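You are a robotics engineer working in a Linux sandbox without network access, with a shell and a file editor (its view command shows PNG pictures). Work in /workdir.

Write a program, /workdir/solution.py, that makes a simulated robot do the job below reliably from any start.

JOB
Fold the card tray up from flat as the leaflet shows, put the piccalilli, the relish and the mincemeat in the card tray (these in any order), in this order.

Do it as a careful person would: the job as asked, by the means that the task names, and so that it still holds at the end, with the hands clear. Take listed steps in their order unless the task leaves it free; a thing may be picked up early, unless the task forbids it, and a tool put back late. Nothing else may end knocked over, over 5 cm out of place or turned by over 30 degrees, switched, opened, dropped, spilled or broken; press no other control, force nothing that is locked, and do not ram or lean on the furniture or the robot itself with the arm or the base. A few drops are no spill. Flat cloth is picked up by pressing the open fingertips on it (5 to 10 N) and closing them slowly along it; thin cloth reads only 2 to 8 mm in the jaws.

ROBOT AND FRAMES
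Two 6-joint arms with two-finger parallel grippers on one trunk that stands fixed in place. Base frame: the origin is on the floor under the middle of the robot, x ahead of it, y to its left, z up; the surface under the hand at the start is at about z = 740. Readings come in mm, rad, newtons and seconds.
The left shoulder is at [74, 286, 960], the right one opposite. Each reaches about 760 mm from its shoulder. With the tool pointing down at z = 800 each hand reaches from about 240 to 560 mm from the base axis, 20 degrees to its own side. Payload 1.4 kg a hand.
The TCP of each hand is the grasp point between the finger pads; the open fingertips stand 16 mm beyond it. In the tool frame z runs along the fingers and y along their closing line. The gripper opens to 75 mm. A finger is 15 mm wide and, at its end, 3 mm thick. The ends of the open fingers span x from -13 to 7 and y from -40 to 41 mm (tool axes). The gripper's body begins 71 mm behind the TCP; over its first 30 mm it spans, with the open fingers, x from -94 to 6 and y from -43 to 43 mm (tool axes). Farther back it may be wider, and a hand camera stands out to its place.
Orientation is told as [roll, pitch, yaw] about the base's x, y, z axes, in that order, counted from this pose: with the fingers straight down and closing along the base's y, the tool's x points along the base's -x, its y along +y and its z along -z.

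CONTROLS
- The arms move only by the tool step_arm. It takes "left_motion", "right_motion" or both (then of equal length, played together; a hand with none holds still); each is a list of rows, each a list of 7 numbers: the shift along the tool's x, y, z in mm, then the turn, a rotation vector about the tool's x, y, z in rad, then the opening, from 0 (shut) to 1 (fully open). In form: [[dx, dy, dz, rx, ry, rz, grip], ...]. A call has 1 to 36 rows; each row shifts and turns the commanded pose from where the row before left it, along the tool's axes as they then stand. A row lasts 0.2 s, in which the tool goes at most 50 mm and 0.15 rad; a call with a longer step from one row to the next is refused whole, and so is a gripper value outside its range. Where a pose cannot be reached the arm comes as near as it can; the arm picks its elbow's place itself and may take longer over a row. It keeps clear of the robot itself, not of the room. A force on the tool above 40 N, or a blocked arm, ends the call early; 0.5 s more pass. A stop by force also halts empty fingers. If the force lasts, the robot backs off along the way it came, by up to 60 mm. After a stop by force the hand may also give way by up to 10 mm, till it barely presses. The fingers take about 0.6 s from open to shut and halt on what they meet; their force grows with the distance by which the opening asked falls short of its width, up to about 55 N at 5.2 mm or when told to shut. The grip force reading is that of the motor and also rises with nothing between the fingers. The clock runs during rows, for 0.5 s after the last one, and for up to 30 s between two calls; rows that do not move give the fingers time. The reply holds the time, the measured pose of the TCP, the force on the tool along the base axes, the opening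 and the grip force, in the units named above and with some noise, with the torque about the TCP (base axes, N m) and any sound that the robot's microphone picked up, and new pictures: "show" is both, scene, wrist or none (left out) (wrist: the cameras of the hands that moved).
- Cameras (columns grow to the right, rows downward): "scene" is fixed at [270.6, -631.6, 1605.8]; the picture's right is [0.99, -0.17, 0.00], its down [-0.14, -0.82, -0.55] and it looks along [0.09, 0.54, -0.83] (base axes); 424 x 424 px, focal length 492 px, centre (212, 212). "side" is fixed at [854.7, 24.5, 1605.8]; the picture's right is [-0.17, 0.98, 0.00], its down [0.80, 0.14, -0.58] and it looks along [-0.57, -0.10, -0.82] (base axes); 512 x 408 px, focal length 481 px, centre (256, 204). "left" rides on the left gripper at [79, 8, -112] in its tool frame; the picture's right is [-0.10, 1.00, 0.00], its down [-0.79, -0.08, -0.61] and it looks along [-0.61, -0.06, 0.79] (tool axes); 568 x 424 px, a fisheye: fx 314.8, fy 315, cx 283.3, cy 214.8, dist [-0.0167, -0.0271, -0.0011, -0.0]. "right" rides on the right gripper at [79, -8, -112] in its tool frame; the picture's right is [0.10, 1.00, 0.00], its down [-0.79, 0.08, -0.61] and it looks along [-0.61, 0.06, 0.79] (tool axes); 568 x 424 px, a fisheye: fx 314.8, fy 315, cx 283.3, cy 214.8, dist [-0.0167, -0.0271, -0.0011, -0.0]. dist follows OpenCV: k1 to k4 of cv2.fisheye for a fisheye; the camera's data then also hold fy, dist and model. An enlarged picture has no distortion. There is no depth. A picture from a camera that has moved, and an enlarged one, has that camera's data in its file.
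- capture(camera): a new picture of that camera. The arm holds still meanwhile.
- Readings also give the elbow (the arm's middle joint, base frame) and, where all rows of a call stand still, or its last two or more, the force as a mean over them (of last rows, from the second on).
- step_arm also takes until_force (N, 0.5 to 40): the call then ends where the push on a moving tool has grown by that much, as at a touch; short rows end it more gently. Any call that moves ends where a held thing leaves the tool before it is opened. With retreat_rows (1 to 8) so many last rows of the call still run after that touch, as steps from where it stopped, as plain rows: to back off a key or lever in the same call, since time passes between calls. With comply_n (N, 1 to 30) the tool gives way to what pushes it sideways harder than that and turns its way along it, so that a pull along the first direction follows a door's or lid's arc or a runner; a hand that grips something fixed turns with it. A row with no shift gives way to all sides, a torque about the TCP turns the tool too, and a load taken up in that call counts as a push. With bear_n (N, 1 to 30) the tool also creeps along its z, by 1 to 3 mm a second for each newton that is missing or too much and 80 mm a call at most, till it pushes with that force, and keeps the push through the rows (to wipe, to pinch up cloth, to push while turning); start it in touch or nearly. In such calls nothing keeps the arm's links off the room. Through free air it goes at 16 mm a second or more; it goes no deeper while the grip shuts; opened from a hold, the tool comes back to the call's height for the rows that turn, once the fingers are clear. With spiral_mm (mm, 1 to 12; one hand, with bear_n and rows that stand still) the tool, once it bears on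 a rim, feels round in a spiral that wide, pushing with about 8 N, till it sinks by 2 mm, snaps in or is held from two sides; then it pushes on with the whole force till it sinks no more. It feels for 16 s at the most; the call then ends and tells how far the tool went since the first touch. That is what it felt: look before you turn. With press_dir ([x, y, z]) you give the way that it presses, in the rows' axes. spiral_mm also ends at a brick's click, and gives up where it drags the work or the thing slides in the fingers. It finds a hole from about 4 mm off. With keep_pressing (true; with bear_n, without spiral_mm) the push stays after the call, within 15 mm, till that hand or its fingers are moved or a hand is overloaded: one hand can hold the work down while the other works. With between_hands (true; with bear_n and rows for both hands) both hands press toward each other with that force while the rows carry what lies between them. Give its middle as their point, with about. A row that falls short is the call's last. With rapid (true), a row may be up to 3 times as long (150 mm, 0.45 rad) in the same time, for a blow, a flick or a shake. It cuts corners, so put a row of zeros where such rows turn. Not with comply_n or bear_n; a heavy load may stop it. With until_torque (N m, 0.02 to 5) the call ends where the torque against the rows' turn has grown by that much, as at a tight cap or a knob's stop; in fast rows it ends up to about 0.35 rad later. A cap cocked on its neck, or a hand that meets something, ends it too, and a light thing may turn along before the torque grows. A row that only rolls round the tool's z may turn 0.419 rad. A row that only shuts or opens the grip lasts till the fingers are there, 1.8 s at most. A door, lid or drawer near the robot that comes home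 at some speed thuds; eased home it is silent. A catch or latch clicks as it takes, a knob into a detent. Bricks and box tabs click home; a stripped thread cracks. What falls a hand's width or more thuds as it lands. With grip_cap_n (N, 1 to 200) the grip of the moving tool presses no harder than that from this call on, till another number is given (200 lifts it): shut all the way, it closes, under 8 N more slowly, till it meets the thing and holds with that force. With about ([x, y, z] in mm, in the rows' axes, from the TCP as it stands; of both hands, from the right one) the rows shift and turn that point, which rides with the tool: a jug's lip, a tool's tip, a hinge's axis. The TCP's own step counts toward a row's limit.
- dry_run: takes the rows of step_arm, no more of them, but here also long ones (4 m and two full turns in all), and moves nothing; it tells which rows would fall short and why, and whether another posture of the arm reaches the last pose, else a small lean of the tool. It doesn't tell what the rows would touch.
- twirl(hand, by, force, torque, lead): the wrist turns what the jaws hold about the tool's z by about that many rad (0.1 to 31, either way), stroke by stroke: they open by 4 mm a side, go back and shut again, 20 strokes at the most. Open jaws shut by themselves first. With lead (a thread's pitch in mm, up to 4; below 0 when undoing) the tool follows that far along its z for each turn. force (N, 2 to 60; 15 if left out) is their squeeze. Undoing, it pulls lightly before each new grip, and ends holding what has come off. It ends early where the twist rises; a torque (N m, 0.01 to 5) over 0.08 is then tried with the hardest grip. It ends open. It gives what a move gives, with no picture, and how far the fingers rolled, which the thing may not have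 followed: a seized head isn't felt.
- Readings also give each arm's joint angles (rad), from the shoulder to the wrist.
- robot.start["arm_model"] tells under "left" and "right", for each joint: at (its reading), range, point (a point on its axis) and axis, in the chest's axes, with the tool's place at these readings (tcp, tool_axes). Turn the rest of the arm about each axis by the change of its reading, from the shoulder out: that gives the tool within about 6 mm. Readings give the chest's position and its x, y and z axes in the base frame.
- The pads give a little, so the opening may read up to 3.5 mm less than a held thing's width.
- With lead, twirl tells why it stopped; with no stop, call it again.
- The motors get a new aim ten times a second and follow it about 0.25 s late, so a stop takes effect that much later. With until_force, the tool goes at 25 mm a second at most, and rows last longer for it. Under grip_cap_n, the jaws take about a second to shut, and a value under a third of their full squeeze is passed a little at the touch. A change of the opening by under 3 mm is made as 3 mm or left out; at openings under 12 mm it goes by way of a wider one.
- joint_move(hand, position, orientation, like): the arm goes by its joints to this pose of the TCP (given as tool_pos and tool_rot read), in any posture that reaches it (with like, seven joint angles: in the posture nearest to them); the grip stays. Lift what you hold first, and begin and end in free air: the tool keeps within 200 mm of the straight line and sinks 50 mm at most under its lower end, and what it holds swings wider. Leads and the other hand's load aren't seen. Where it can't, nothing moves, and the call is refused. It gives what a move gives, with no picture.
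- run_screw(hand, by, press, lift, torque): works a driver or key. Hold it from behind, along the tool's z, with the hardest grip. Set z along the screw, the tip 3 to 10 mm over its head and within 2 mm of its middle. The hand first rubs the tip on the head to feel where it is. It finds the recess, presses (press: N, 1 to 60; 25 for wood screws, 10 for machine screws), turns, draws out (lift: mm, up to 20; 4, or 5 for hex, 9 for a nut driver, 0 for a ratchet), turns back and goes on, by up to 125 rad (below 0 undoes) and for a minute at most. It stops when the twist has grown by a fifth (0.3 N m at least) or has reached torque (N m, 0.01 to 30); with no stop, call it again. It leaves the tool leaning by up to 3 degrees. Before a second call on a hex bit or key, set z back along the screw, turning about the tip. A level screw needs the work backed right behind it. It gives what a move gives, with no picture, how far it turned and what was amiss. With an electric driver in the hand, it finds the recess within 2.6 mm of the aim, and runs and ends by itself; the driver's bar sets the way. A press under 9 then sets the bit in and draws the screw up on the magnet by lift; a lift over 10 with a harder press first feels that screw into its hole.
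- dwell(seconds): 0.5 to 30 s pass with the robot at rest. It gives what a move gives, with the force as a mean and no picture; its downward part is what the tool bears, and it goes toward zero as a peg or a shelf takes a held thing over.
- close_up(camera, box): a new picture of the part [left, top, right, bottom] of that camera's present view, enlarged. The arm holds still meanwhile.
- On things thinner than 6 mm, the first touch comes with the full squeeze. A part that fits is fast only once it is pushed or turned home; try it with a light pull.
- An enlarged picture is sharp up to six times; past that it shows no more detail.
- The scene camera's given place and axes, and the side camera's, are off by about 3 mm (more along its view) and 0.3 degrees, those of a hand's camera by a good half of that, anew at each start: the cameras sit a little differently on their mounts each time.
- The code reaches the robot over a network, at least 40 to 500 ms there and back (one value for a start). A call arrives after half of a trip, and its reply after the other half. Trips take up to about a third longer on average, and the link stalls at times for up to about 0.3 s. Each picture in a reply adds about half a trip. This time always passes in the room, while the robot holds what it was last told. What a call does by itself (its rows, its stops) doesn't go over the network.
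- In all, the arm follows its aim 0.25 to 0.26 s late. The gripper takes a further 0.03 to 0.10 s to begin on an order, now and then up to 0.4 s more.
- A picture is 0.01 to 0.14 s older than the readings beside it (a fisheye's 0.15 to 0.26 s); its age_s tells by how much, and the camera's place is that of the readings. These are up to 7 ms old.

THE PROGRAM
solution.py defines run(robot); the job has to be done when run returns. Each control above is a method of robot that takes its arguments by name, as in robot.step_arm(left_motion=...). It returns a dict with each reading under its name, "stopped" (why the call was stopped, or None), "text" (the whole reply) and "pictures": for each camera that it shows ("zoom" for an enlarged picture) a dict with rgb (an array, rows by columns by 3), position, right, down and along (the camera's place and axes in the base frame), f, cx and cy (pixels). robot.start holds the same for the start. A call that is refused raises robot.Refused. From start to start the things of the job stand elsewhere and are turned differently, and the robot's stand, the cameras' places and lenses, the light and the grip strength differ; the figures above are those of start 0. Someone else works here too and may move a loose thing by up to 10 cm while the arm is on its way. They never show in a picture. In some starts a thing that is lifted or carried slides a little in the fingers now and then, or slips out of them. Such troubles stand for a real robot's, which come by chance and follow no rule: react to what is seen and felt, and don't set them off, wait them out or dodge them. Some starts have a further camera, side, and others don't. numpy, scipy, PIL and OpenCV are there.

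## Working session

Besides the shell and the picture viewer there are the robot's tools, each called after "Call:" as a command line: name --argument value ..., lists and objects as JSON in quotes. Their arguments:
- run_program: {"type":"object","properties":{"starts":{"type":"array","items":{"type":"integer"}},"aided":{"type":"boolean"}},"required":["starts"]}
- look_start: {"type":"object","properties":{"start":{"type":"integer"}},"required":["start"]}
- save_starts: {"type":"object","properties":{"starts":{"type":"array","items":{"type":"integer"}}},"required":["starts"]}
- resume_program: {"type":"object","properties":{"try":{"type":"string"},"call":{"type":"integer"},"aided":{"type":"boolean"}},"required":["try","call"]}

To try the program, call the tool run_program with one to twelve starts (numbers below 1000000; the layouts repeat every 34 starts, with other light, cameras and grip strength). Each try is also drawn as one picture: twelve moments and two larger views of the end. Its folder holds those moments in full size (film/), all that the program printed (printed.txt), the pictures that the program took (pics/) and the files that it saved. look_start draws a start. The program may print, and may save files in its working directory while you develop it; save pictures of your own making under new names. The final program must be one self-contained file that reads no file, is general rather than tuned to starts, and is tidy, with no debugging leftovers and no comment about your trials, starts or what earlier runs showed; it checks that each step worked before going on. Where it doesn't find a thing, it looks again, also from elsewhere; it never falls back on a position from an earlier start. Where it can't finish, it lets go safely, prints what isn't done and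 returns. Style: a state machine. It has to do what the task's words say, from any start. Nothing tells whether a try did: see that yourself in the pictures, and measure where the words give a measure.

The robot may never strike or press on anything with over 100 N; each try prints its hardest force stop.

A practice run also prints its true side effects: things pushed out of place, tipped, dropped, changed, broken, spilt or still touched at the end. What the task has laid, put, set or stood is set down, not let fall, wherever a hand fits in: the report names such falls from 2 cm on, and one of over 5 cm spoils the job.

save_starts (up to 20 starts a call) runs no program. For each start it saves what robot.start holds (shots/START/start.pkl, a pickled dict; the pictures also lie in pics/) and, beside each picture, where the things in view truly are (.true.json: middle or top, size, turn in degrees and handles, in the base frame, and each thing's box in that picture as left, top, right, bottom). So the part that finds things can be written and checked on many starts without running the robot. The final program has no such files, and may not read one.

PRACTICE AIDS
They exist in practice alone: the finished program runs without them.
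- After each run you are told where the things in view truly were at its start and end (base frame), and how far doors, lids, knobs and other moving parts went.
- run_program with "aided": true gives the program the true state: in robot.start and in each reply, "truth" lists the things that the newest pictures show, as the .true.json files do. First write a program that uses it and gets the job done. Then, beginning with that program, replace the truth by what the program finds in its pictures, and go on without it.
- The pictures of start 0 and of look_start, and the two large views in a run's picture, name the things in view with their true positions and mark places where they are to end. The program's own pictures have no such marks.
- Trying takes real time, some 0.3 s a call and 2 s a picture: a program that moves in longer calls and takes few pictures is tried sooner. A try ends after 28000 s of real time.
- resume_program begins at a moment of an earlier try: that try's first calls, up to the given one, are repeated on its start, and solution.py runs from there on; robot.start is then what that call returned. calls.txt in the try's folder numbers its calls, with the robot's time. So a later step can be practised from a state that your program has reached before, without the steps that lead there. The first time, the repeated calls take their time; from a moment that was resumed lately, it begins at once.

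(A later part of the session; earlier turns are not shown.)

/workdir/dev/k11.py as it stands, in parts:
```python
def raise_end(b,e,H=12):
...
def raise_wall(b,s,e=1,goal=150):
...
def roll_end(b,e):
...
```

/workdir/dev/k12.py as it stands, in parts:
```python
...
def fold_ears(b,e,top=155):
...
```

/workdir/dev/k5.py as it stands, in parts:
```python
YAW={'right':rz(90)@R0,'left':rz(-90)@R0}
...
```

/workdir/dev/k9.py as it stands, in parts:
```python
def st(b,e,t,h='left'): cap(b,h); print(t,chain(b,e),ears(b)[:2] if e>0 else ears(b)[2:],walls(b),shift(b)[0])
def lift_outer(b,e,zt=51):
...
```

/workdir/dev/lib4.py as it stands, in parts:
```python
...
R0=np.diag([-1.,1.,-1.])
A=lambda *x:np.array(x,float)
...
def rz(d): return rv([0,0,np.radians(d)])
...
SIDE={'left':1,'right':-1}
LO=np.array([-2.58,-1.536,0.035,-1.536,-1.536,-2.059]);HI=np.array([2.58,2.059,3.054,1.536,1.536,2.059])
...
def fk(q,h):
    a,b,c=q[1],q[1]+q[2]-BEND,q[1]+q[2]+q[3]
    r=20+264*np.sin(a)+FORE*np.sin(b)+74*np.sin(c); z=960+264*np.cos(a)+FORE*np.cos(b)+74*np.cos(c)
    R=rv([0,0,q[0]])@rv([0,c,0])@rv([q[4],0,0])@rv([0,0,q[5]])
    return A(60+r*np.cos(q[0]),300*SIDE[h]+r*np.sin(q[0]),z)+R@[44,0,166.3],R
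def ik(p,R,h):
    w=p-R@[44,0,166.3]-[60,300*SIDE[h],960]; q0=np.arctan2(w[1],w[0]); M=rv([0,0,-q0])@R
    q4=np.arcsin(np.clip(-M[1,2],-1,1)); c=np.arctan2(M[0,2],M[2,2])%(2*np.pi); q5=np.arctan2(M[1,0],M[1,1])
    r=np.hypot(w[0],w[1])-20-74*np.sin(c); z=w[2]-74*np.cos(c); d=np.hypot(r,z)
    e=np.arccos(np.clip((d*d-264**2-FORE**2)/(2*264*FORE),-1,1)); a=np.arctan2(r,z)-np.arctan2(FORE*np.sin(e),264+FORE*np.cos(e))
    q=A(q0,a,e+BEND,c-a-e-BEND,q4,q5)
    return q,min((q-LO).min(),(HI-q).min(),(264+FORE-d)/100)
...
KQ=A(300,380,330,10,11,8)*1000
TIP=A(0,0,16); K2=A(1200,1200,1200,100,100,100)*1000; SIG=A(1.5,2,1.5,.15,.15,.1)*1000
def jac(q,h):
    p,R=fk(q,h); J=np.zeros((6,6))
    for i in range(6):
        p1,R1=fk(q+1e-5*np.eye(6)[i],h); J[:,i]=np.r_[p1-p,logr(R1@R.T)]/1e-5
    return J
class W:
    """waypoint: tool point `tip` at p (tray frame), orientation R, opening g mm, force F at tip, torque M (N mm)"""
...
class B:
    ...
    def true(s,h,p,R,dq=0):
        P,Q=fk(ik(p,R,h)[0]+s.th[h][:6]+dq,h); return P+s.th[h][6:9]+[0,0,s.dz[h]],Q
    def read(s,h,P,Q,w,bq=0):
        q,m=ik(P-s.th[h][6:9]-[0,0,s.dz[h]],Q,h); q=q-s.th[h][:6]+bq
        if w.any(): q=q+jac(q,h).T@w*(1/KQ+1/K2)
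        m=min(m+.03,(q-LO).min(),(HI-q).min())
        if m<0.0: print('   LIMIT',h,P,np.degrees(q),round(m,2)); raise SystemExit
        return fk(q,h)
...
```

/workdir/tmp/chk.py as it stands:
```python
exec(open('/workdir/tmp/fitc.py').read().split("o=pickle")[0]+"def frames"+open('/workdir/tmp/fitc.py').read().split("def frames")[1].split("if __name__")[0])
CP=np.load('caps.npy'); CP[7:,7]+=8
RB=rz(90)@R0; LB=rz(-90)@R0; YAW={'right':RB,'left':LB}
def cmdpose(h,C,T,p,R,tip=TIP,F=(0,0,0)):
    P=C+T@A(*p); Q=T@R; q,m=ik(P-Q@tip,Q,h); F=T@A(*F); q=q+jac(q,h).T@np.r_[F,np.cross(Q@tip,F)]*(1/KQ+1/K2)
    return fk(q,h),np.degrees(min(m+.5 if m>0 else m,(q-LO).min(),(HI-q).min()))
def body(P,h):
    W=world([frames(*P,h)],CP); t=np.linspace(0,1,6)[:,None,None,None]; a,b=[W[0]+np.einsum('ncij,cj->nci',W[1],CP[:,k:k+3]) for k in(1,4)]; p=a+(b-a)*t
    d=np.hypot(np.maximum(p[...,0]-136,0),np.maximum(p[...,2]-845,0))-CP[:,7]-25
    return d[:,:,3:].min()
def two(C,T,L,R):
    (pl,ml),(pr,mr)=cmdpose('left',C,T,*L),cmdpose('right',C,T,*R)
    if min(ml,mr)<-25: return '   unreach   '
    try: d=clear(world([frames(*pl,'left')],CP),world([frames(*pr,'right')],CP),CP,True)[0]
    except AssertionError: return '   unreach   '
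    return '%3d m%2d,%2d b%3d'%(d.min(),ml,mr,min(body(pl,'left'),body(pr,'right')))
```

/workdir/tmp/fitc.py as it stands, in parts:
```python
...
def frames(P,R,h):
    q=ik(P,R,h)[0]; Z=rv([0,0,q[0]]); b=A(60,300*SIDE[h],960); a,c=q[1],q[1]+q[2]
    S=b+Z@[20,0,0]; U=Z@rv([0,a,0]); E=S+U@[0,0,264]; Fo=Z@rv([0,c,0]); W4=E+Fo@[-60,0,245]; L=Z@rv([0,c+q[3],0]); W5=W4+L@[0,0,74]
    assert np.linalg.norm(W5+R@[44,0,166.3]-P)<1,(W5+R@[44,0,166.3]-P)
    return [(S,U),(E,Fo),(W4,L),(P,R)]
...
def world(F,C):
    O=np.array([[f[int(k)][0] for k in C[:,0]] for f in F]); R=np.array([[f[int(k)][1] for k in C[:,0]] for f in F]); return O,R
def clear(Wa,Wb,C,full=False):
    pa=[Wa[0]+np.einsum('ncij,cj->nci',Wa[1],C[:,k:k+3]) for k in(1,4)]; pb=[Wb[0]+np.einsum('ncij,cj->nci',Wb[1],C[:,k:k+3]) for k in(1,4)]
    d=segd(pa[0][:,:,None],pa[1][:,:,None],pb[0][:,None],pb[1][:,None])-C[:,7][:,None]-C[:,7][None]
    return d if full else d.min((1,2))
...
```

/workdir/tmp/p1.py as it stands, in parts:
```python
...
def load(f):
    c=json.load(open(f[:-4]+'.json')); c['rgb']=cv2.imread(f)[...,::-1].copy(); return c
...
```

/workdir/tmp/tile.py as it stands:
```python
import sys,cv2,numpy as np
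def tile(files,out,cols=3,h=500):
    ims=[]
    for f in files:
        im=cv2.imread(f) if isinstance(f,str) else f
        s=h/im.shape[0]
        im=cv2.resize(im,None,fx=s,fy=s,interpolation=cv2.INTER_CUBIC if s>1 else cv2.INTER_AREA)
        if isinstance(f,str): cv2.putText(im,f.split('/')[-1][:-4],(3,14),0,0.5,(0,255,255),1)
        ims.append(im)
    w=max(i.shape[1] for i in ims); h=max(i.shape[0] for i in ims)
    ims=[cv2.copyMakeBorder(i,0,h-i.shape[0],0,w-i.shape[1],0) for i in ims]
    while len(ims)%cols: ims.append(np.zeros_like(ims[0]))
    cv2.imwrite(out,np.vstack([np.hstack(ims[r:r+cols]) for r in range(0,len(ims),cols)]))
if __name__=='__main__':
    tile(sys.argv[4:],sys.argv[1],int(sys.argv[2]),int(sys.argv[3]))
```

```bash
cd /workdir; cat > tmp/r8.py <<'E'
exec(open('/workdir/tmp/chk.py').read())
for f in 'k3 k4 k5 k6 k7 k9 k11 k12'.split(): exec(open(f'/workdir/dev/{f}.py').read())
import builtins
print=lambda *a,**k:None
class Mock:
    flip=False; th={h:np.zeros(15) for h in SIDE}
    def __init__(s):
        s.st={h:(A(0,220*SIDE[h],150),R0,TIP,A(0,0,0)) for h in SIDE}; s.rec=[]; s.tip={h:TIP for h in SIDE}; s.truth={}; s.robot=s; s.name=''; s.C=A(300,0,740); s.T=np.eye(3)
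    def dwell(s,**k): pass
    def frame(s): pass
    def zoom(s,*a,**k): pass
    def force(s,h): return A(0,0,-20)
    def now(s,h,tip=TIP):
        p,R,t,F=s.st[h]; return p+R@(tip-t),R
    def go(s,left=None,right=None,**k):
        L={h:w for h,w in(('left',left),('right',right)) if w}
        for i in range(max(map(len,L.values()))):
            for h,ws in L.items():
                if i>=len(ws): continue
                w=ws[i]; p,R,t,F=s.st[h]
                if isinstance(w.F,str): continue
                t1=TIP if w.tip is None else A(*w.tip); p1=p+R@(t1-t) if w.p is None else A(*w.p)
                s.st[h]=(p1,R if w.R is None else w.R,t1,A(0,0,0) if w.F is None else A(*w.F)); s.tip[h]=t1
            s.rec.append((s.name,s.st['left'],s.st['right']))
cap=lambda *a:None; shift=lambda b:(0,0,0); st=lambda *a:None; margin=lambda *a:1
ang=lambda b,n:85 if n in('back wall','front wall') else 50 if 'inner' in n else 0
b=Mock()
for n,f in(('flapL',lambda:raise_end(b,1)),('flapR',lambda:raise_end(b,-1)),('x',lambda:b.go(right=[W((0,-200,200),YAW['right'])],left=[W((0,220,150),R0)])),('back',lambda:raise_wall(b,1)),('front',lambda:raise_wall(b,-1)),('earL',lambda:fold_ears(b,1)),('earR',lambda:fold_ears(b,-1)),('endL',lambda:(lift_outer(b,1),roll_end(b,1))),('x',lambda:b.go(right=[W((0,-200,150),R0)],left=[W((0,220,150),R0)])),('endR',lambda:(lift_outer(b,-1),roll_end(b,-1)))):
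    b.name=n; f()
print=builtins.print
def ev(xc,yc,yaw):
    C=A(xc,yc,740);T=rz(yaw-90); o={}
    for n,L,R in b.rec:
        if n=='x': continue
        ps=[];ms=[]
        for h,(p,Rr,tip,F) in(('left',L),('right',R)):
            P=C+T@p; Q=T@Rr; q,m=ik(P-Q@tip,Q,h); Fw=T@F; q=q+jac(q,h).T@np.r_[Fw,np.cross(Q@tip,Fw)]*(1/KQ+1/K2)
            mm=np.degrees(np.minimum(q-LO,HI-q)); j=mm.argmin(); ms.append((mm[j] if m>-.0 or mm[j]<0 else -30,h[0]+str(j+1))); ps.append(fk(q,h))
        try: d=clear(world([frames(*ps[0],'left')],CP),world([frames(*ps[1],'right')],CP),CP)[0]; bd=min(body(ps[0],'left'),body(ps[1],'right'))
        except AssertionError: d=bd=-99
        o.setdefault(n,[]).append((min(ms),d,bd))
    return o
if __name__=='__main__':
  for xc,yc,yaw in((388,-60,69),(400,0,90),(400,0,80),(380,0,90),(380,0,80),(380,-40,80),(400,-40,80),(420,0,90),(420,-40,80),(400,-80,80),(400,40,80),(400,0,70),(400,-60,90)):
    o=ev(xc,yc,yaw); print(xc,yc,yaw,' '.join('%s %d%s,%d,%d|'%(n,*min(x[0] for x in v),min(x[1] for x in v),min(x[2] for x in v)) for n,v in o.items()))
E
python3 tmp/r8.py
```

```text
388 -60 69 flapL 15l4,103,101| flapR 10l4,116,60| back 0l4,118,74| front 0l4,107,23| earL -30l4,61,75| earR 8l4,46,60| endL 4l4,58,81| endR 18l4,46,47|
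400 0 90 flapL 24r4,117,139| flapR 24l4,116,139| back -1l3,125,-24| front -30r4,120,36| earL 16l4,55,116| earR 16r4,56,116| endL 15l4,49,124| endR 15r4,47,124|
400 0 80 flapL 24l4,106,125| flapR 21l4,115,105| back 8r4,121,22| front -30r4,111,31| earL 8l4,63,107| earR 19l4,49,99| endL 15l4,55,106| endR 15r4,46,98|
380 0 90 flapL 27r4,114,120| flapR 27l4,113,120| back -3l3,125,-25| front -30r4,118,22| earL 20l4,53,97| earR 20r4,54,97| endL 18l4,46,104| endR 18r4,45,104|
380 0 80 flapL 27l4,105,105| flapR 23l4,112,85| back 6l3,120,2| front 14r4,110,19| earL 14l4,60,87| earR 17r6,48,81| endL 18l4,53,86| endR 18r4,43,79|
380 -40 80 flapL 25l4,111,105| flapR 20l4,114,85| back 3l3,123,2| front 14l4,113,19| earL 8l4,60,87| earR 20l4,50,81| endL 12l4,49,88| endR 21r4,44,79|
400 -40 80 flapL 22l4,112,125| flapR 17l4,117,105| back 7l3,124,22| front -30r4,114,31| earL -5l4,61,107| earR 16l4,51,99| endL 8l4,52,108| endR 19r4,47,98|
420 0 90 flapL 21r4,118,159| flapR 21l4,118,159| back -6r4,126,-8| front -30r4,122,52| earL 10l4,56,134| earR 10r4,57,134| endL 12l4,51,144| endR 12r4,50,144|
420 -40 80 flapL 18l4,113,144| flapR 12l4,119,125| back 6r4,125,42| front -30r4,116,46| earL -30l4,63,127| earR 13l4,52,117| endL 2l4,54,128| endR 17r4,49,118|
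400 -80 80 flapL 19l4,118,125| flapR 10l4,118,105| back 7l3,127,22| front 9l4,118,31| earL -30l4,58,107| earR 13l4,54,99| endL -3l4,50,109| endR 23r4,49,98|
400 40 80 flapL 24r4,102,125| flapR 22l4,115,105| back 5r4,118,22| front -30r4,109,31| earL 13l4,60,107| earR 12r6,48,99| endL 12l4,60,105| endR 10r4,47,98|
400 0 70 flapL 18l4,97,113| flapR 14l4,114,74| back 2l4,115,80| front 2l4,105,31| earL -5l4,57,88| earR 2r6,46,75| endL -4l4,65,92| endR 15r4,49,62|
400 -60 90 flapL 27l4,116,139| flapR 18l4,109,139| back 0l3,123,-24| front -30r4,127,36| earL 7l4,51,116| earR 20r4,62,116| endL 5l4,47,126| endR 22r4,53,123|
```

```bash
cd /workdir; cat > tmp/r9.py <<'E'
exec(open('/workdir/tmp/r8.py').read().split("if __name__")[0])
for P in((390,-10,80),(400,-10,77)):
  o=ev(*P); print(P)
  for n in('back','front','earL'):
    rec=[r for r in b.rec if r[0]==n]
    for i,(m,d,bd) in enumerate(o[n]):
        if m[0]<11 or bd<25: print(n,i,int(m[0]),m[1],int(d),int(bd),rec[i][1][0].round(),rec[i][2][0].round())
E
python3 tmp/r9.py
```

```text
(390, -10, 80)
back 15 10 l3 287 48 [-66. 176. 102.] [   0. -200.  200.]
back 16 10 l3 287 48 [-66. 176. 102.] [   0. -200.  200.]
back 17 10 l3 193 48 [-66. 176. 102.] [  5. -39. 218.]
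back 18 10 l3 150 48 [-66. 176. 102.] [ -6. -16. 158.]
back 19 10 l3 146 48 [-66. 176. 102.] [-17. -16. 160.]
back 20 10 l3 146 48 [-66. 176. 102.] [-17. -16. 160.]
back 21 10 l3 146 48 [-66. 176. 102.] [-17. -16. 160.]
back 22 10 l3 146 48 [-66. 176. 102.] [-17. -16. 160.]
back 23 7 l3 186 12 [-109.  205.  128.] [-17. -16. 160.]
front 10 37 r3 173 24 [ 16. 176.  46.] [-106.  -39.  110.]
front 39 -30 r4 145 257 [  0. 260. 170.] [  0. -16.   5.]
front 40 -30 r4 145 257 [  0. 260. 170.] [  0. -16.   5.]
earL 6 10 l4 100 98 [ 65. 146.  85.] [ -10. -143.   -6.]
(400, -10, 77)
back 24 9 l4 144 211 [  0. 260. 170.] [-17. -16. 160.]
back 25 9 l4 146 233 [  0. 260. 170.] [ 14. -16. 135.]
back 26 9 l4 156 232 [  0. 260. 170.] [ 37. -16. 102.]
back 27 9 l4 162 226 [  0. 260. 170.] [ 50. -16.  64.]
back 28 9 l4 166 218 [  0. 260. 170.] [ 55. -16.  24.]
back 29 9 l4 165 167 [  0. 260. 170.] [ 46. -16.  22.]
back 30 9 l4 191 84 [  0. 260. 170.] [ 40. -16.  17.]
back 31 9 l4 191 84 [  0. 260. 170.] [ 40. -16.  17.]
back 32 9 l4 161 189 [  0. 260. 170.] [ 48. -16.  23.]
back 33 9 l4 176 250 [  0. 260. 170.] [ 60. -16.  24.]
back 34 9 l4 176 250 [  0. 260. 170.] [ 60. -16.  24.]
back 35 9 l4 176 250 [  0. 260. 170.] [ 60. -16.  24.]
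back 36 9 l4 176 250 [  0. 260. 170.] [ 60. -16.  24.]
back 37 9 l4 126 223 [  0. 260. 170.] [ 14. -16.  19.]
back 38 9 l4 128 209 [  0. 260. 170.] [ -0. -16.  12.]
back 39 9 l4 132 207 [  0. 260. 170.] [ -0. -16.  -6.]
back 40 9 l4 132 207 [  0. 260. 170.] [ -0. -16.  -6.]
back 41 9 l4 132 201 [  0. 260. 170.] [ -0. -16.   3.]
back 42 9 l4 135 153 [  0. 260. 170.] [ -0. -16.   4.]
back 43 9 l4 150 123 [  0. 260. 170.] [ -0. -16.   5.]
back 44 9 l4 165 106 [  0. 260. 170.] [ -0. -16.   5.]
back 45 9 l4 165 106 [  0. 260. 170.] [ -0. -16.   5.]
back 46 9 l4 172 94 [  0. 260. 170.] [ -0. -16.   5.]
back 47 9 l4 172 94 [  0. 260. 170.] [ -0. -16.   5.]
back 48 9 l4 159 113 [  0. 260. 170.] [ -0. -16.   5.]
back 49 9 l4 143 139 [  0. 260. 170.] [ -0. -16.   5.]
back 50 9 l4 129 184 [  0. 260. 170.] [ -0. -16.   4.]
back 51 9 l4 125 200 [  0. 260. 170.] [ -0. -16.   8.]
back 52 9 l4 127 213 [  0. 260. 170.] [  8. -16.  17.]
back 53 9 l4 120 220 [  0. 260. 170.] [  8. -16.  63.]
back 54 9 l4 292 185 [  0. 260. 170.] [   0. -200.  150.]
front 17 9 l4 173 63 [  0. 260. 170.] [-58. -16.  71.]
front 18 9 l4 185 73 [  0. 260. 170.] [-60. -16.  62.]
front 19 9 l4 177 88 [  0. 260. 170.] [-60. -16.  50.]
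front 20 9 l4 160 107 [  0. 260. 170.] [-58. -16.  38.]
front 21 9 l4 156 130 [  0. 260. 170.] [-55. -16.  24.]
front 22 9 l4 170 177 [  0. 260. 170.] [-46. -16.  22.]
front 23 9 l4 182 194 [  0. 260. 170.] [-41. -16.  18.]
front 24 9 l4 182 194 [  0. 260. 170.] [-41. -16.  18.]
front 25 9 l4 167 164 [  0. 260. 170.] [-48. -16.  23.]
front 26 9 l4 167 98 [  0. 260. 170.] [-60. -16.  24.]
front 27 9 l4 167 98 [  0. 260. 170.] [-60. -16.  24.]
front 28 9 l4 167 98 [  0. 260. 170.] [-60. -16.  24.]
front 29 9 l4 167 98 [  0. 260. 170.] [-60. -16.  24.]
front 30 9 l4 117 135 [  0. 260. 170.] [-14. -16.  19.]
front 31 9 l4 117 148 [  0. 260. 170.] [  0. -16.  12.]
front 32 9 l4 122 149 [  0. 260. 170.] [  0. -16.  -6.]
front 33 9 l4 122 149 [  0. 260. 170.] [  0. -16.  -6.]
front 34 9 l4 127 145 [  0. 260. 170.] [  0. -16.   3.]
front 35 9 l4 130 197 [  0. 260. 170.] [  0. -16.   4.]
front 36 9 l4 136 236 [  0. 260. 170.] [  0. -16.   5.]
front 37 -30 r4 142 260 [  0. 260. 170.] [  0. -16.   5.]
front 38 -30 r4 142 260 [  0. 260. 170.] [  0. -16.   5.]
front 39 -30 r4 144 271 [  0. 260. 170.] [  0. -16.   5.]
front 40 -30 r4 144 271 [  0. 260. 170.] [  0. -16.   5.]
front 41 -30 r4 140 246 [  0. 260. 170.] [  0. -16.   5.]
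front 42 9 l4 136 218 [  0. 260. 170.] [  0. -16.   5.]
front 43 9 l4 128 163 [  0. 260. 170.] [  0. -16.   4.]
front 44 9 l4 119 158 [  0. 260. 170.] [  0. -16.   8.]
front 45 9 l4 116 145 [  0. 260. 170.] [ -8. -16.  17.]
front 46 9 l4 110 156 [  0. 260. 170.] [ -8. -16.  63.]
front 47 9 l4 292 185 [  0. 260. 170.] [   0. -200.  150.]
earL 6 1 l4 97 102 [ 65. 146.  85.] [ -10. -143.   -6.]
earL 25 9 l4 125 102 [ 27. 113.  88.] [ -10. -143.   -6.]
```

```bash
cd /workdir; cat > tmp/col.py <<'E'
import sys,pickle,numpy as np,cv2
sys.path.insert(0,'tmp')
from tile import tile
H=np.zeros((300,300)); ims=[]
for i in range(34):
    s=pickle.load(open(f'shots/{i}/start.pkl','rb'))
    for n in('left','right'):
        f=cv2.GaussianBlur(s['pictures'][n]['rgb'].astype(np.float32),(0,0),1)+4
        a=np.log(f[...,1]/f[...,0]); b=np.log(f[...,2]/f[...,1]); ok=f.max(2)>20
        H+=np.histogram2d(b[ok],a[ok],300,[[-1.1,.4],[-.7,.8]])[0]
    if i%4==1: ims.append(s['pictures']['left' if i%8==1 else 'right']['rgb'][...,::-1].copy())
im=cv2.applyColorMap(np.uint8(np.clip(np.log(H+1)*26,0,255)),cv2.COLORMAP_JET); im=cv2.resize(im,(568,424))
for v in(-.4,-.2,0,.2,.4): x=int((v+.7)/1.5*568); cv2.line(im,(x,0),(x,424),(255,255,255)); cv2.putText(im,str(v),(x,12),0,.4,(255,255,255))
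for v in(-.8,-.6,-.4,-.2,0): y=int((v+1.1)/1.5*424); cv2.line(im,(0,y),(568,y),(255,255,255)); cv2.putText(im,str(v),(0,y),0,.4,(255,255,255))
tile([im]+ims[:8],'tmp/a.png',3,424)
E
python3 tmp/col.py
```

```text
(no output)
```

View /workdir/tmp/a.png

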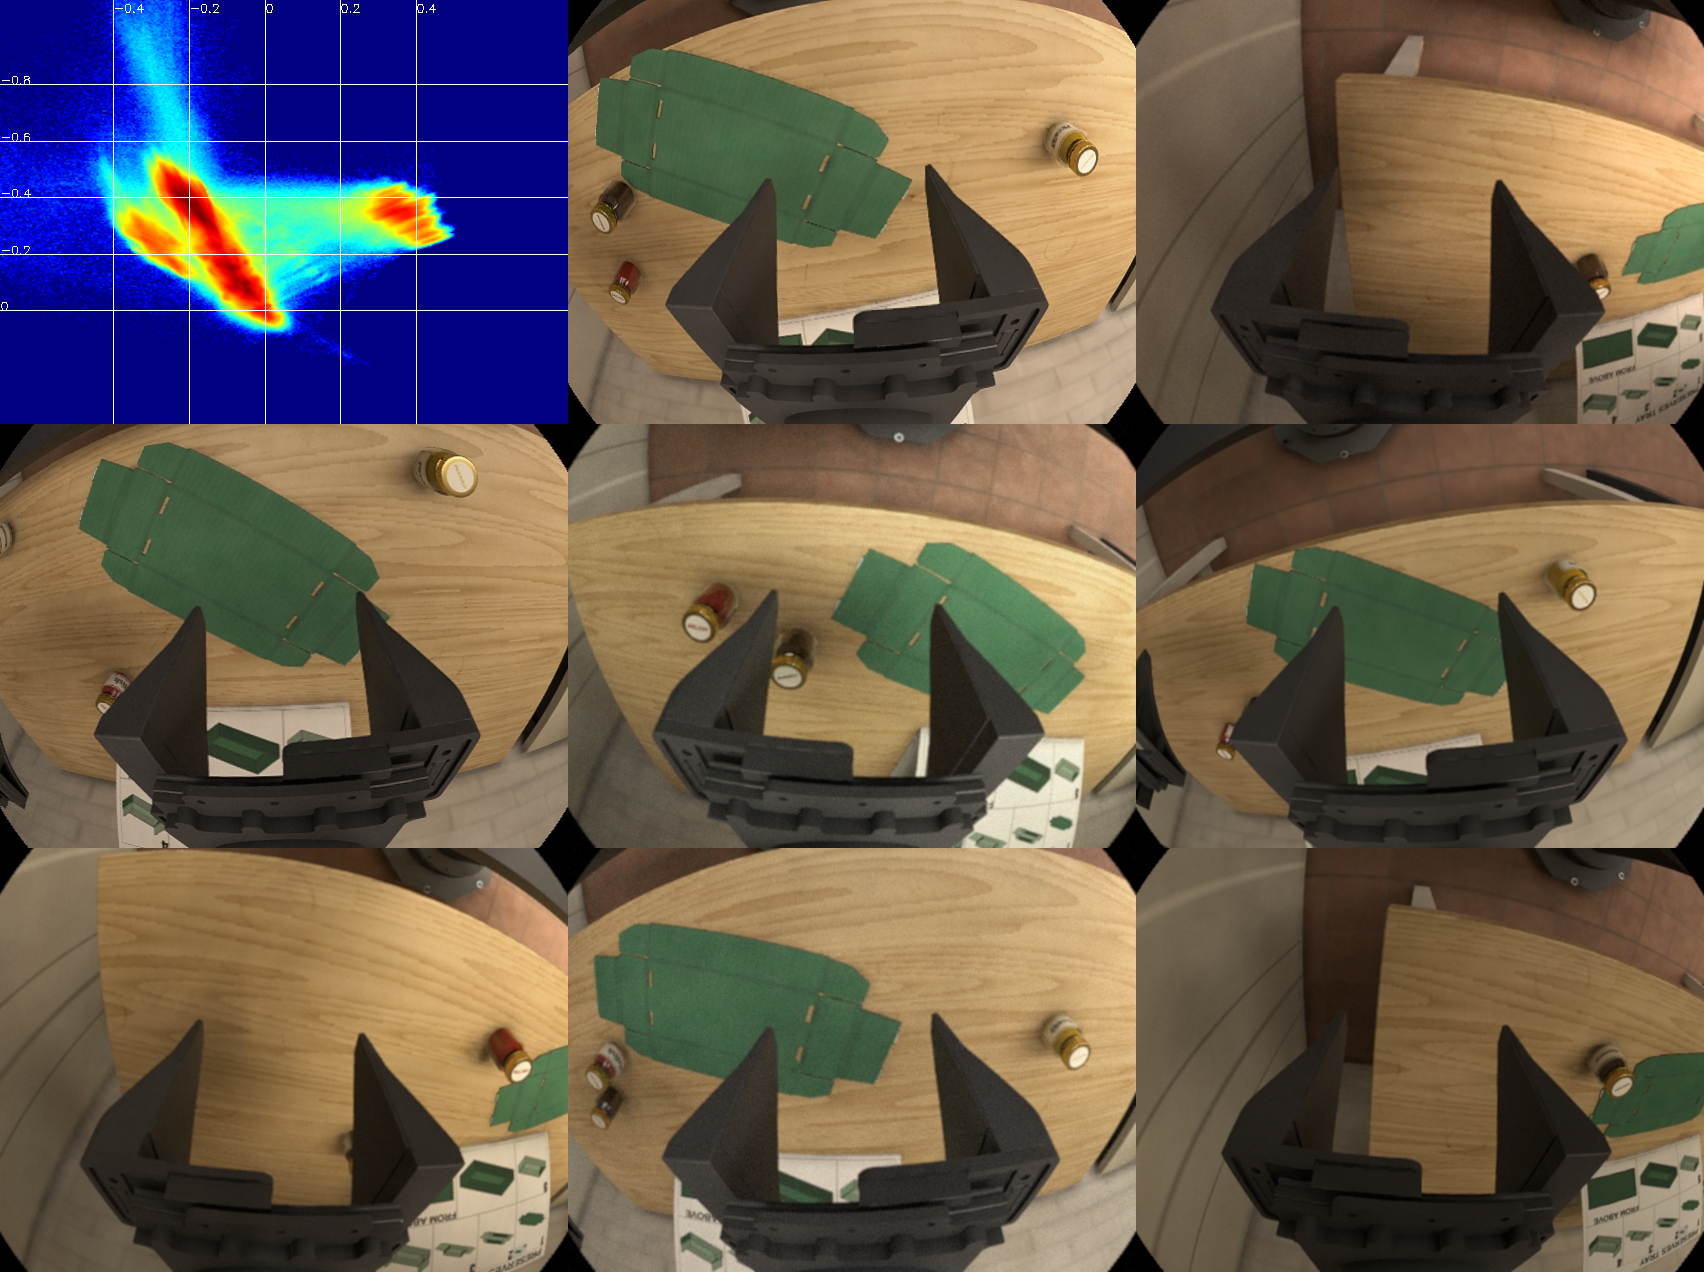

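```bash
cd /workdir; python3 - <<'E'
import sys,pickle,json,cv2,numpy as np
sys.path.insert(0,'tmp')
from tile import tile
ims=[]
for i in range(34):
  for n in('left','right'):
    t=json.load(open(f'shots/{i}/pics/000_{n}.true.json'))['things']; im=cv2.imread(f'shots/{i}/pics/000_{n}.png')
    for x in t:
        if x['name'] in('piccalilli','relish','mincemeat'):
            l,tp,r,b=x['box']; cx,cy=(l+r)//2,(tp+b)//2
            if r-l>56 and 50<cx<518 and 50<cy<374: ims.append(cv2.resize(im[cy-50:cy+50,cx-50:cx+50],(240,240),interpolation=cv2.INTER_CUBIC)); last=x
print(len(ims),last); tile(ims[:14],'tmp/a.png',7,240)
E
cat tmp/tile.py
```

```text
import sys,cv2,numpy as np
def tile(files,out,cols=3,h=500):
    ims=[]
    for f in files:
        im=cv2.imread(f) if isinstance(f,str) else f
        s=h/im.shape[0]
        im=cv2.resize(im,None,fx=s,fy=s,interpolation=cv2.INTER_CUBIC if s>1 else cv2.INTER_AREA)
        if isinstance(f,str): cv2.putText(im,f.split('/')[-1][:-4],(3,14),0,0.5,(0,255,255),1)
        ims.append(im)
    w=max(i.shape[1] for i in ims); h=max(i.shape[0] for i in ims)
    ims=[cv2.copyMakeBorder(i,0,h-i.shape[0],0,w-i.shape[1],0) for i in ims]
    while len(ims)%cols: ims.append(np.zeros_like(ims[0]))
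    cv2.imwrite(out,np.vstack([np.hstack(ims[r:r+cols]) for r in range(0,len(ims),cols)]))
if __name__=='__main__':
    tile(sys.argv[4:],sys.argv[1],int(sys.argv[2]),int(sys.argv[3]))Traceback (most recent call last):
  File "<stdin>", line 10, in <module>
KeyError: 'box'
```

View /workdir/tmp/a.png

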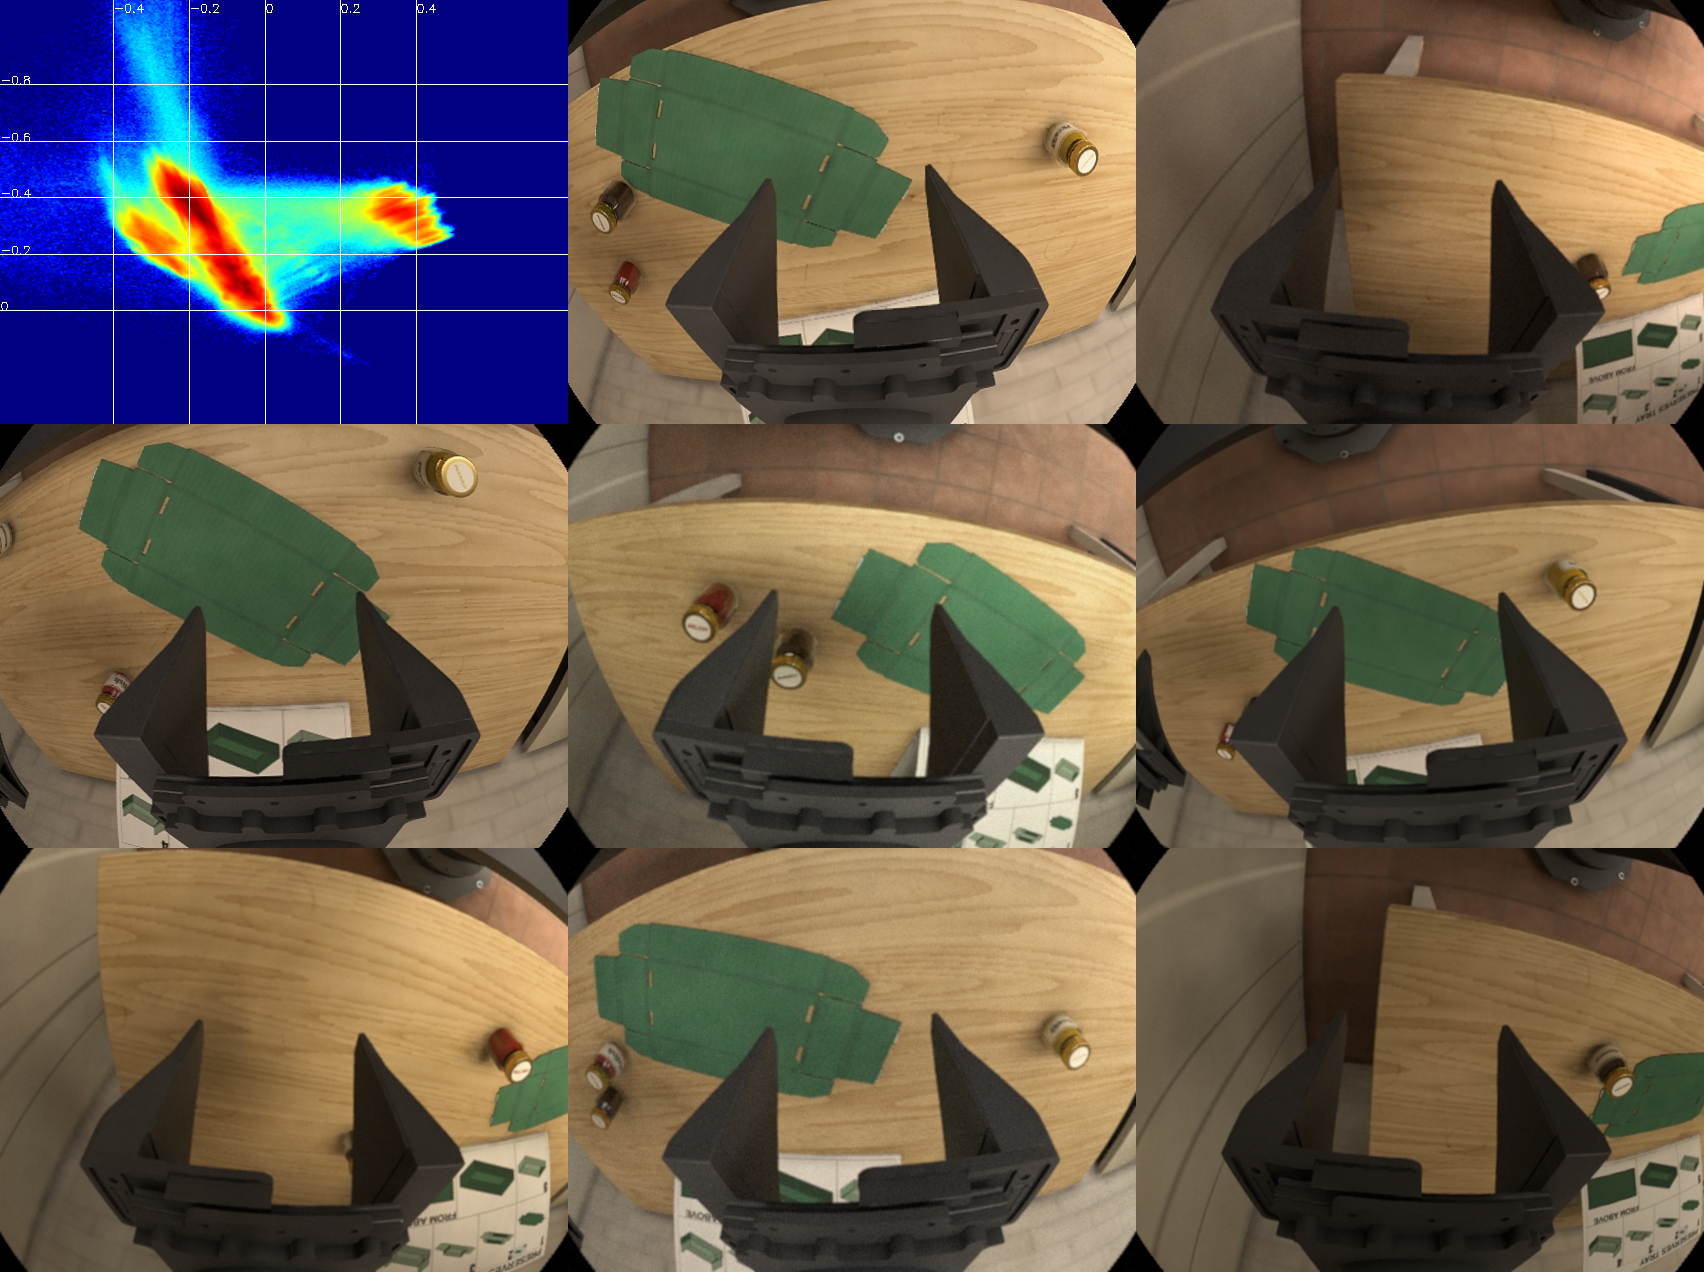

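```bash
cd /workdir; python3 - <<'E'
import sys,pickle,json,cv2,numpy as np
sys.path.insert(0,'tmp')
from tile import tile
ims=[]
for i in range(34):
  for n in('left','right'):
    t=json.load(open(f'shots/{i}/pics/000_{n}.true.json'))['things']; im=cv2.imread(f'shots/{i}/pics/000_{n}.png')
    for x in t:
        if x['name'] in('piccalilli','relish','mincemeat') and 'box' in x:
            l,tp,r,b=x['box']; cx,cy=(l+r)//2,(tp+b)//2
            if r-l>56 and 50<cx<518 and 50<cy<374: ims.append(cv2.resize(im[cy-50:cy+50,cx-50:cx+50],(200,200),interpolation=cv2.INTER_CUBIC)); last=x
print(len(ims),last); tile(ims[:12],'tmp/b.png',6,200)
E
```

```text
25 {'name': 'piccalilli', 'centre': [434.0, 292.0, 775.0], 'size': [52.0, 52.0, 70.0], 'yaw': -58.0, 'tilt': 0, 'foot_top_z': [740.0, 810.0], 'box': [97, 146, 155, 212]}
```

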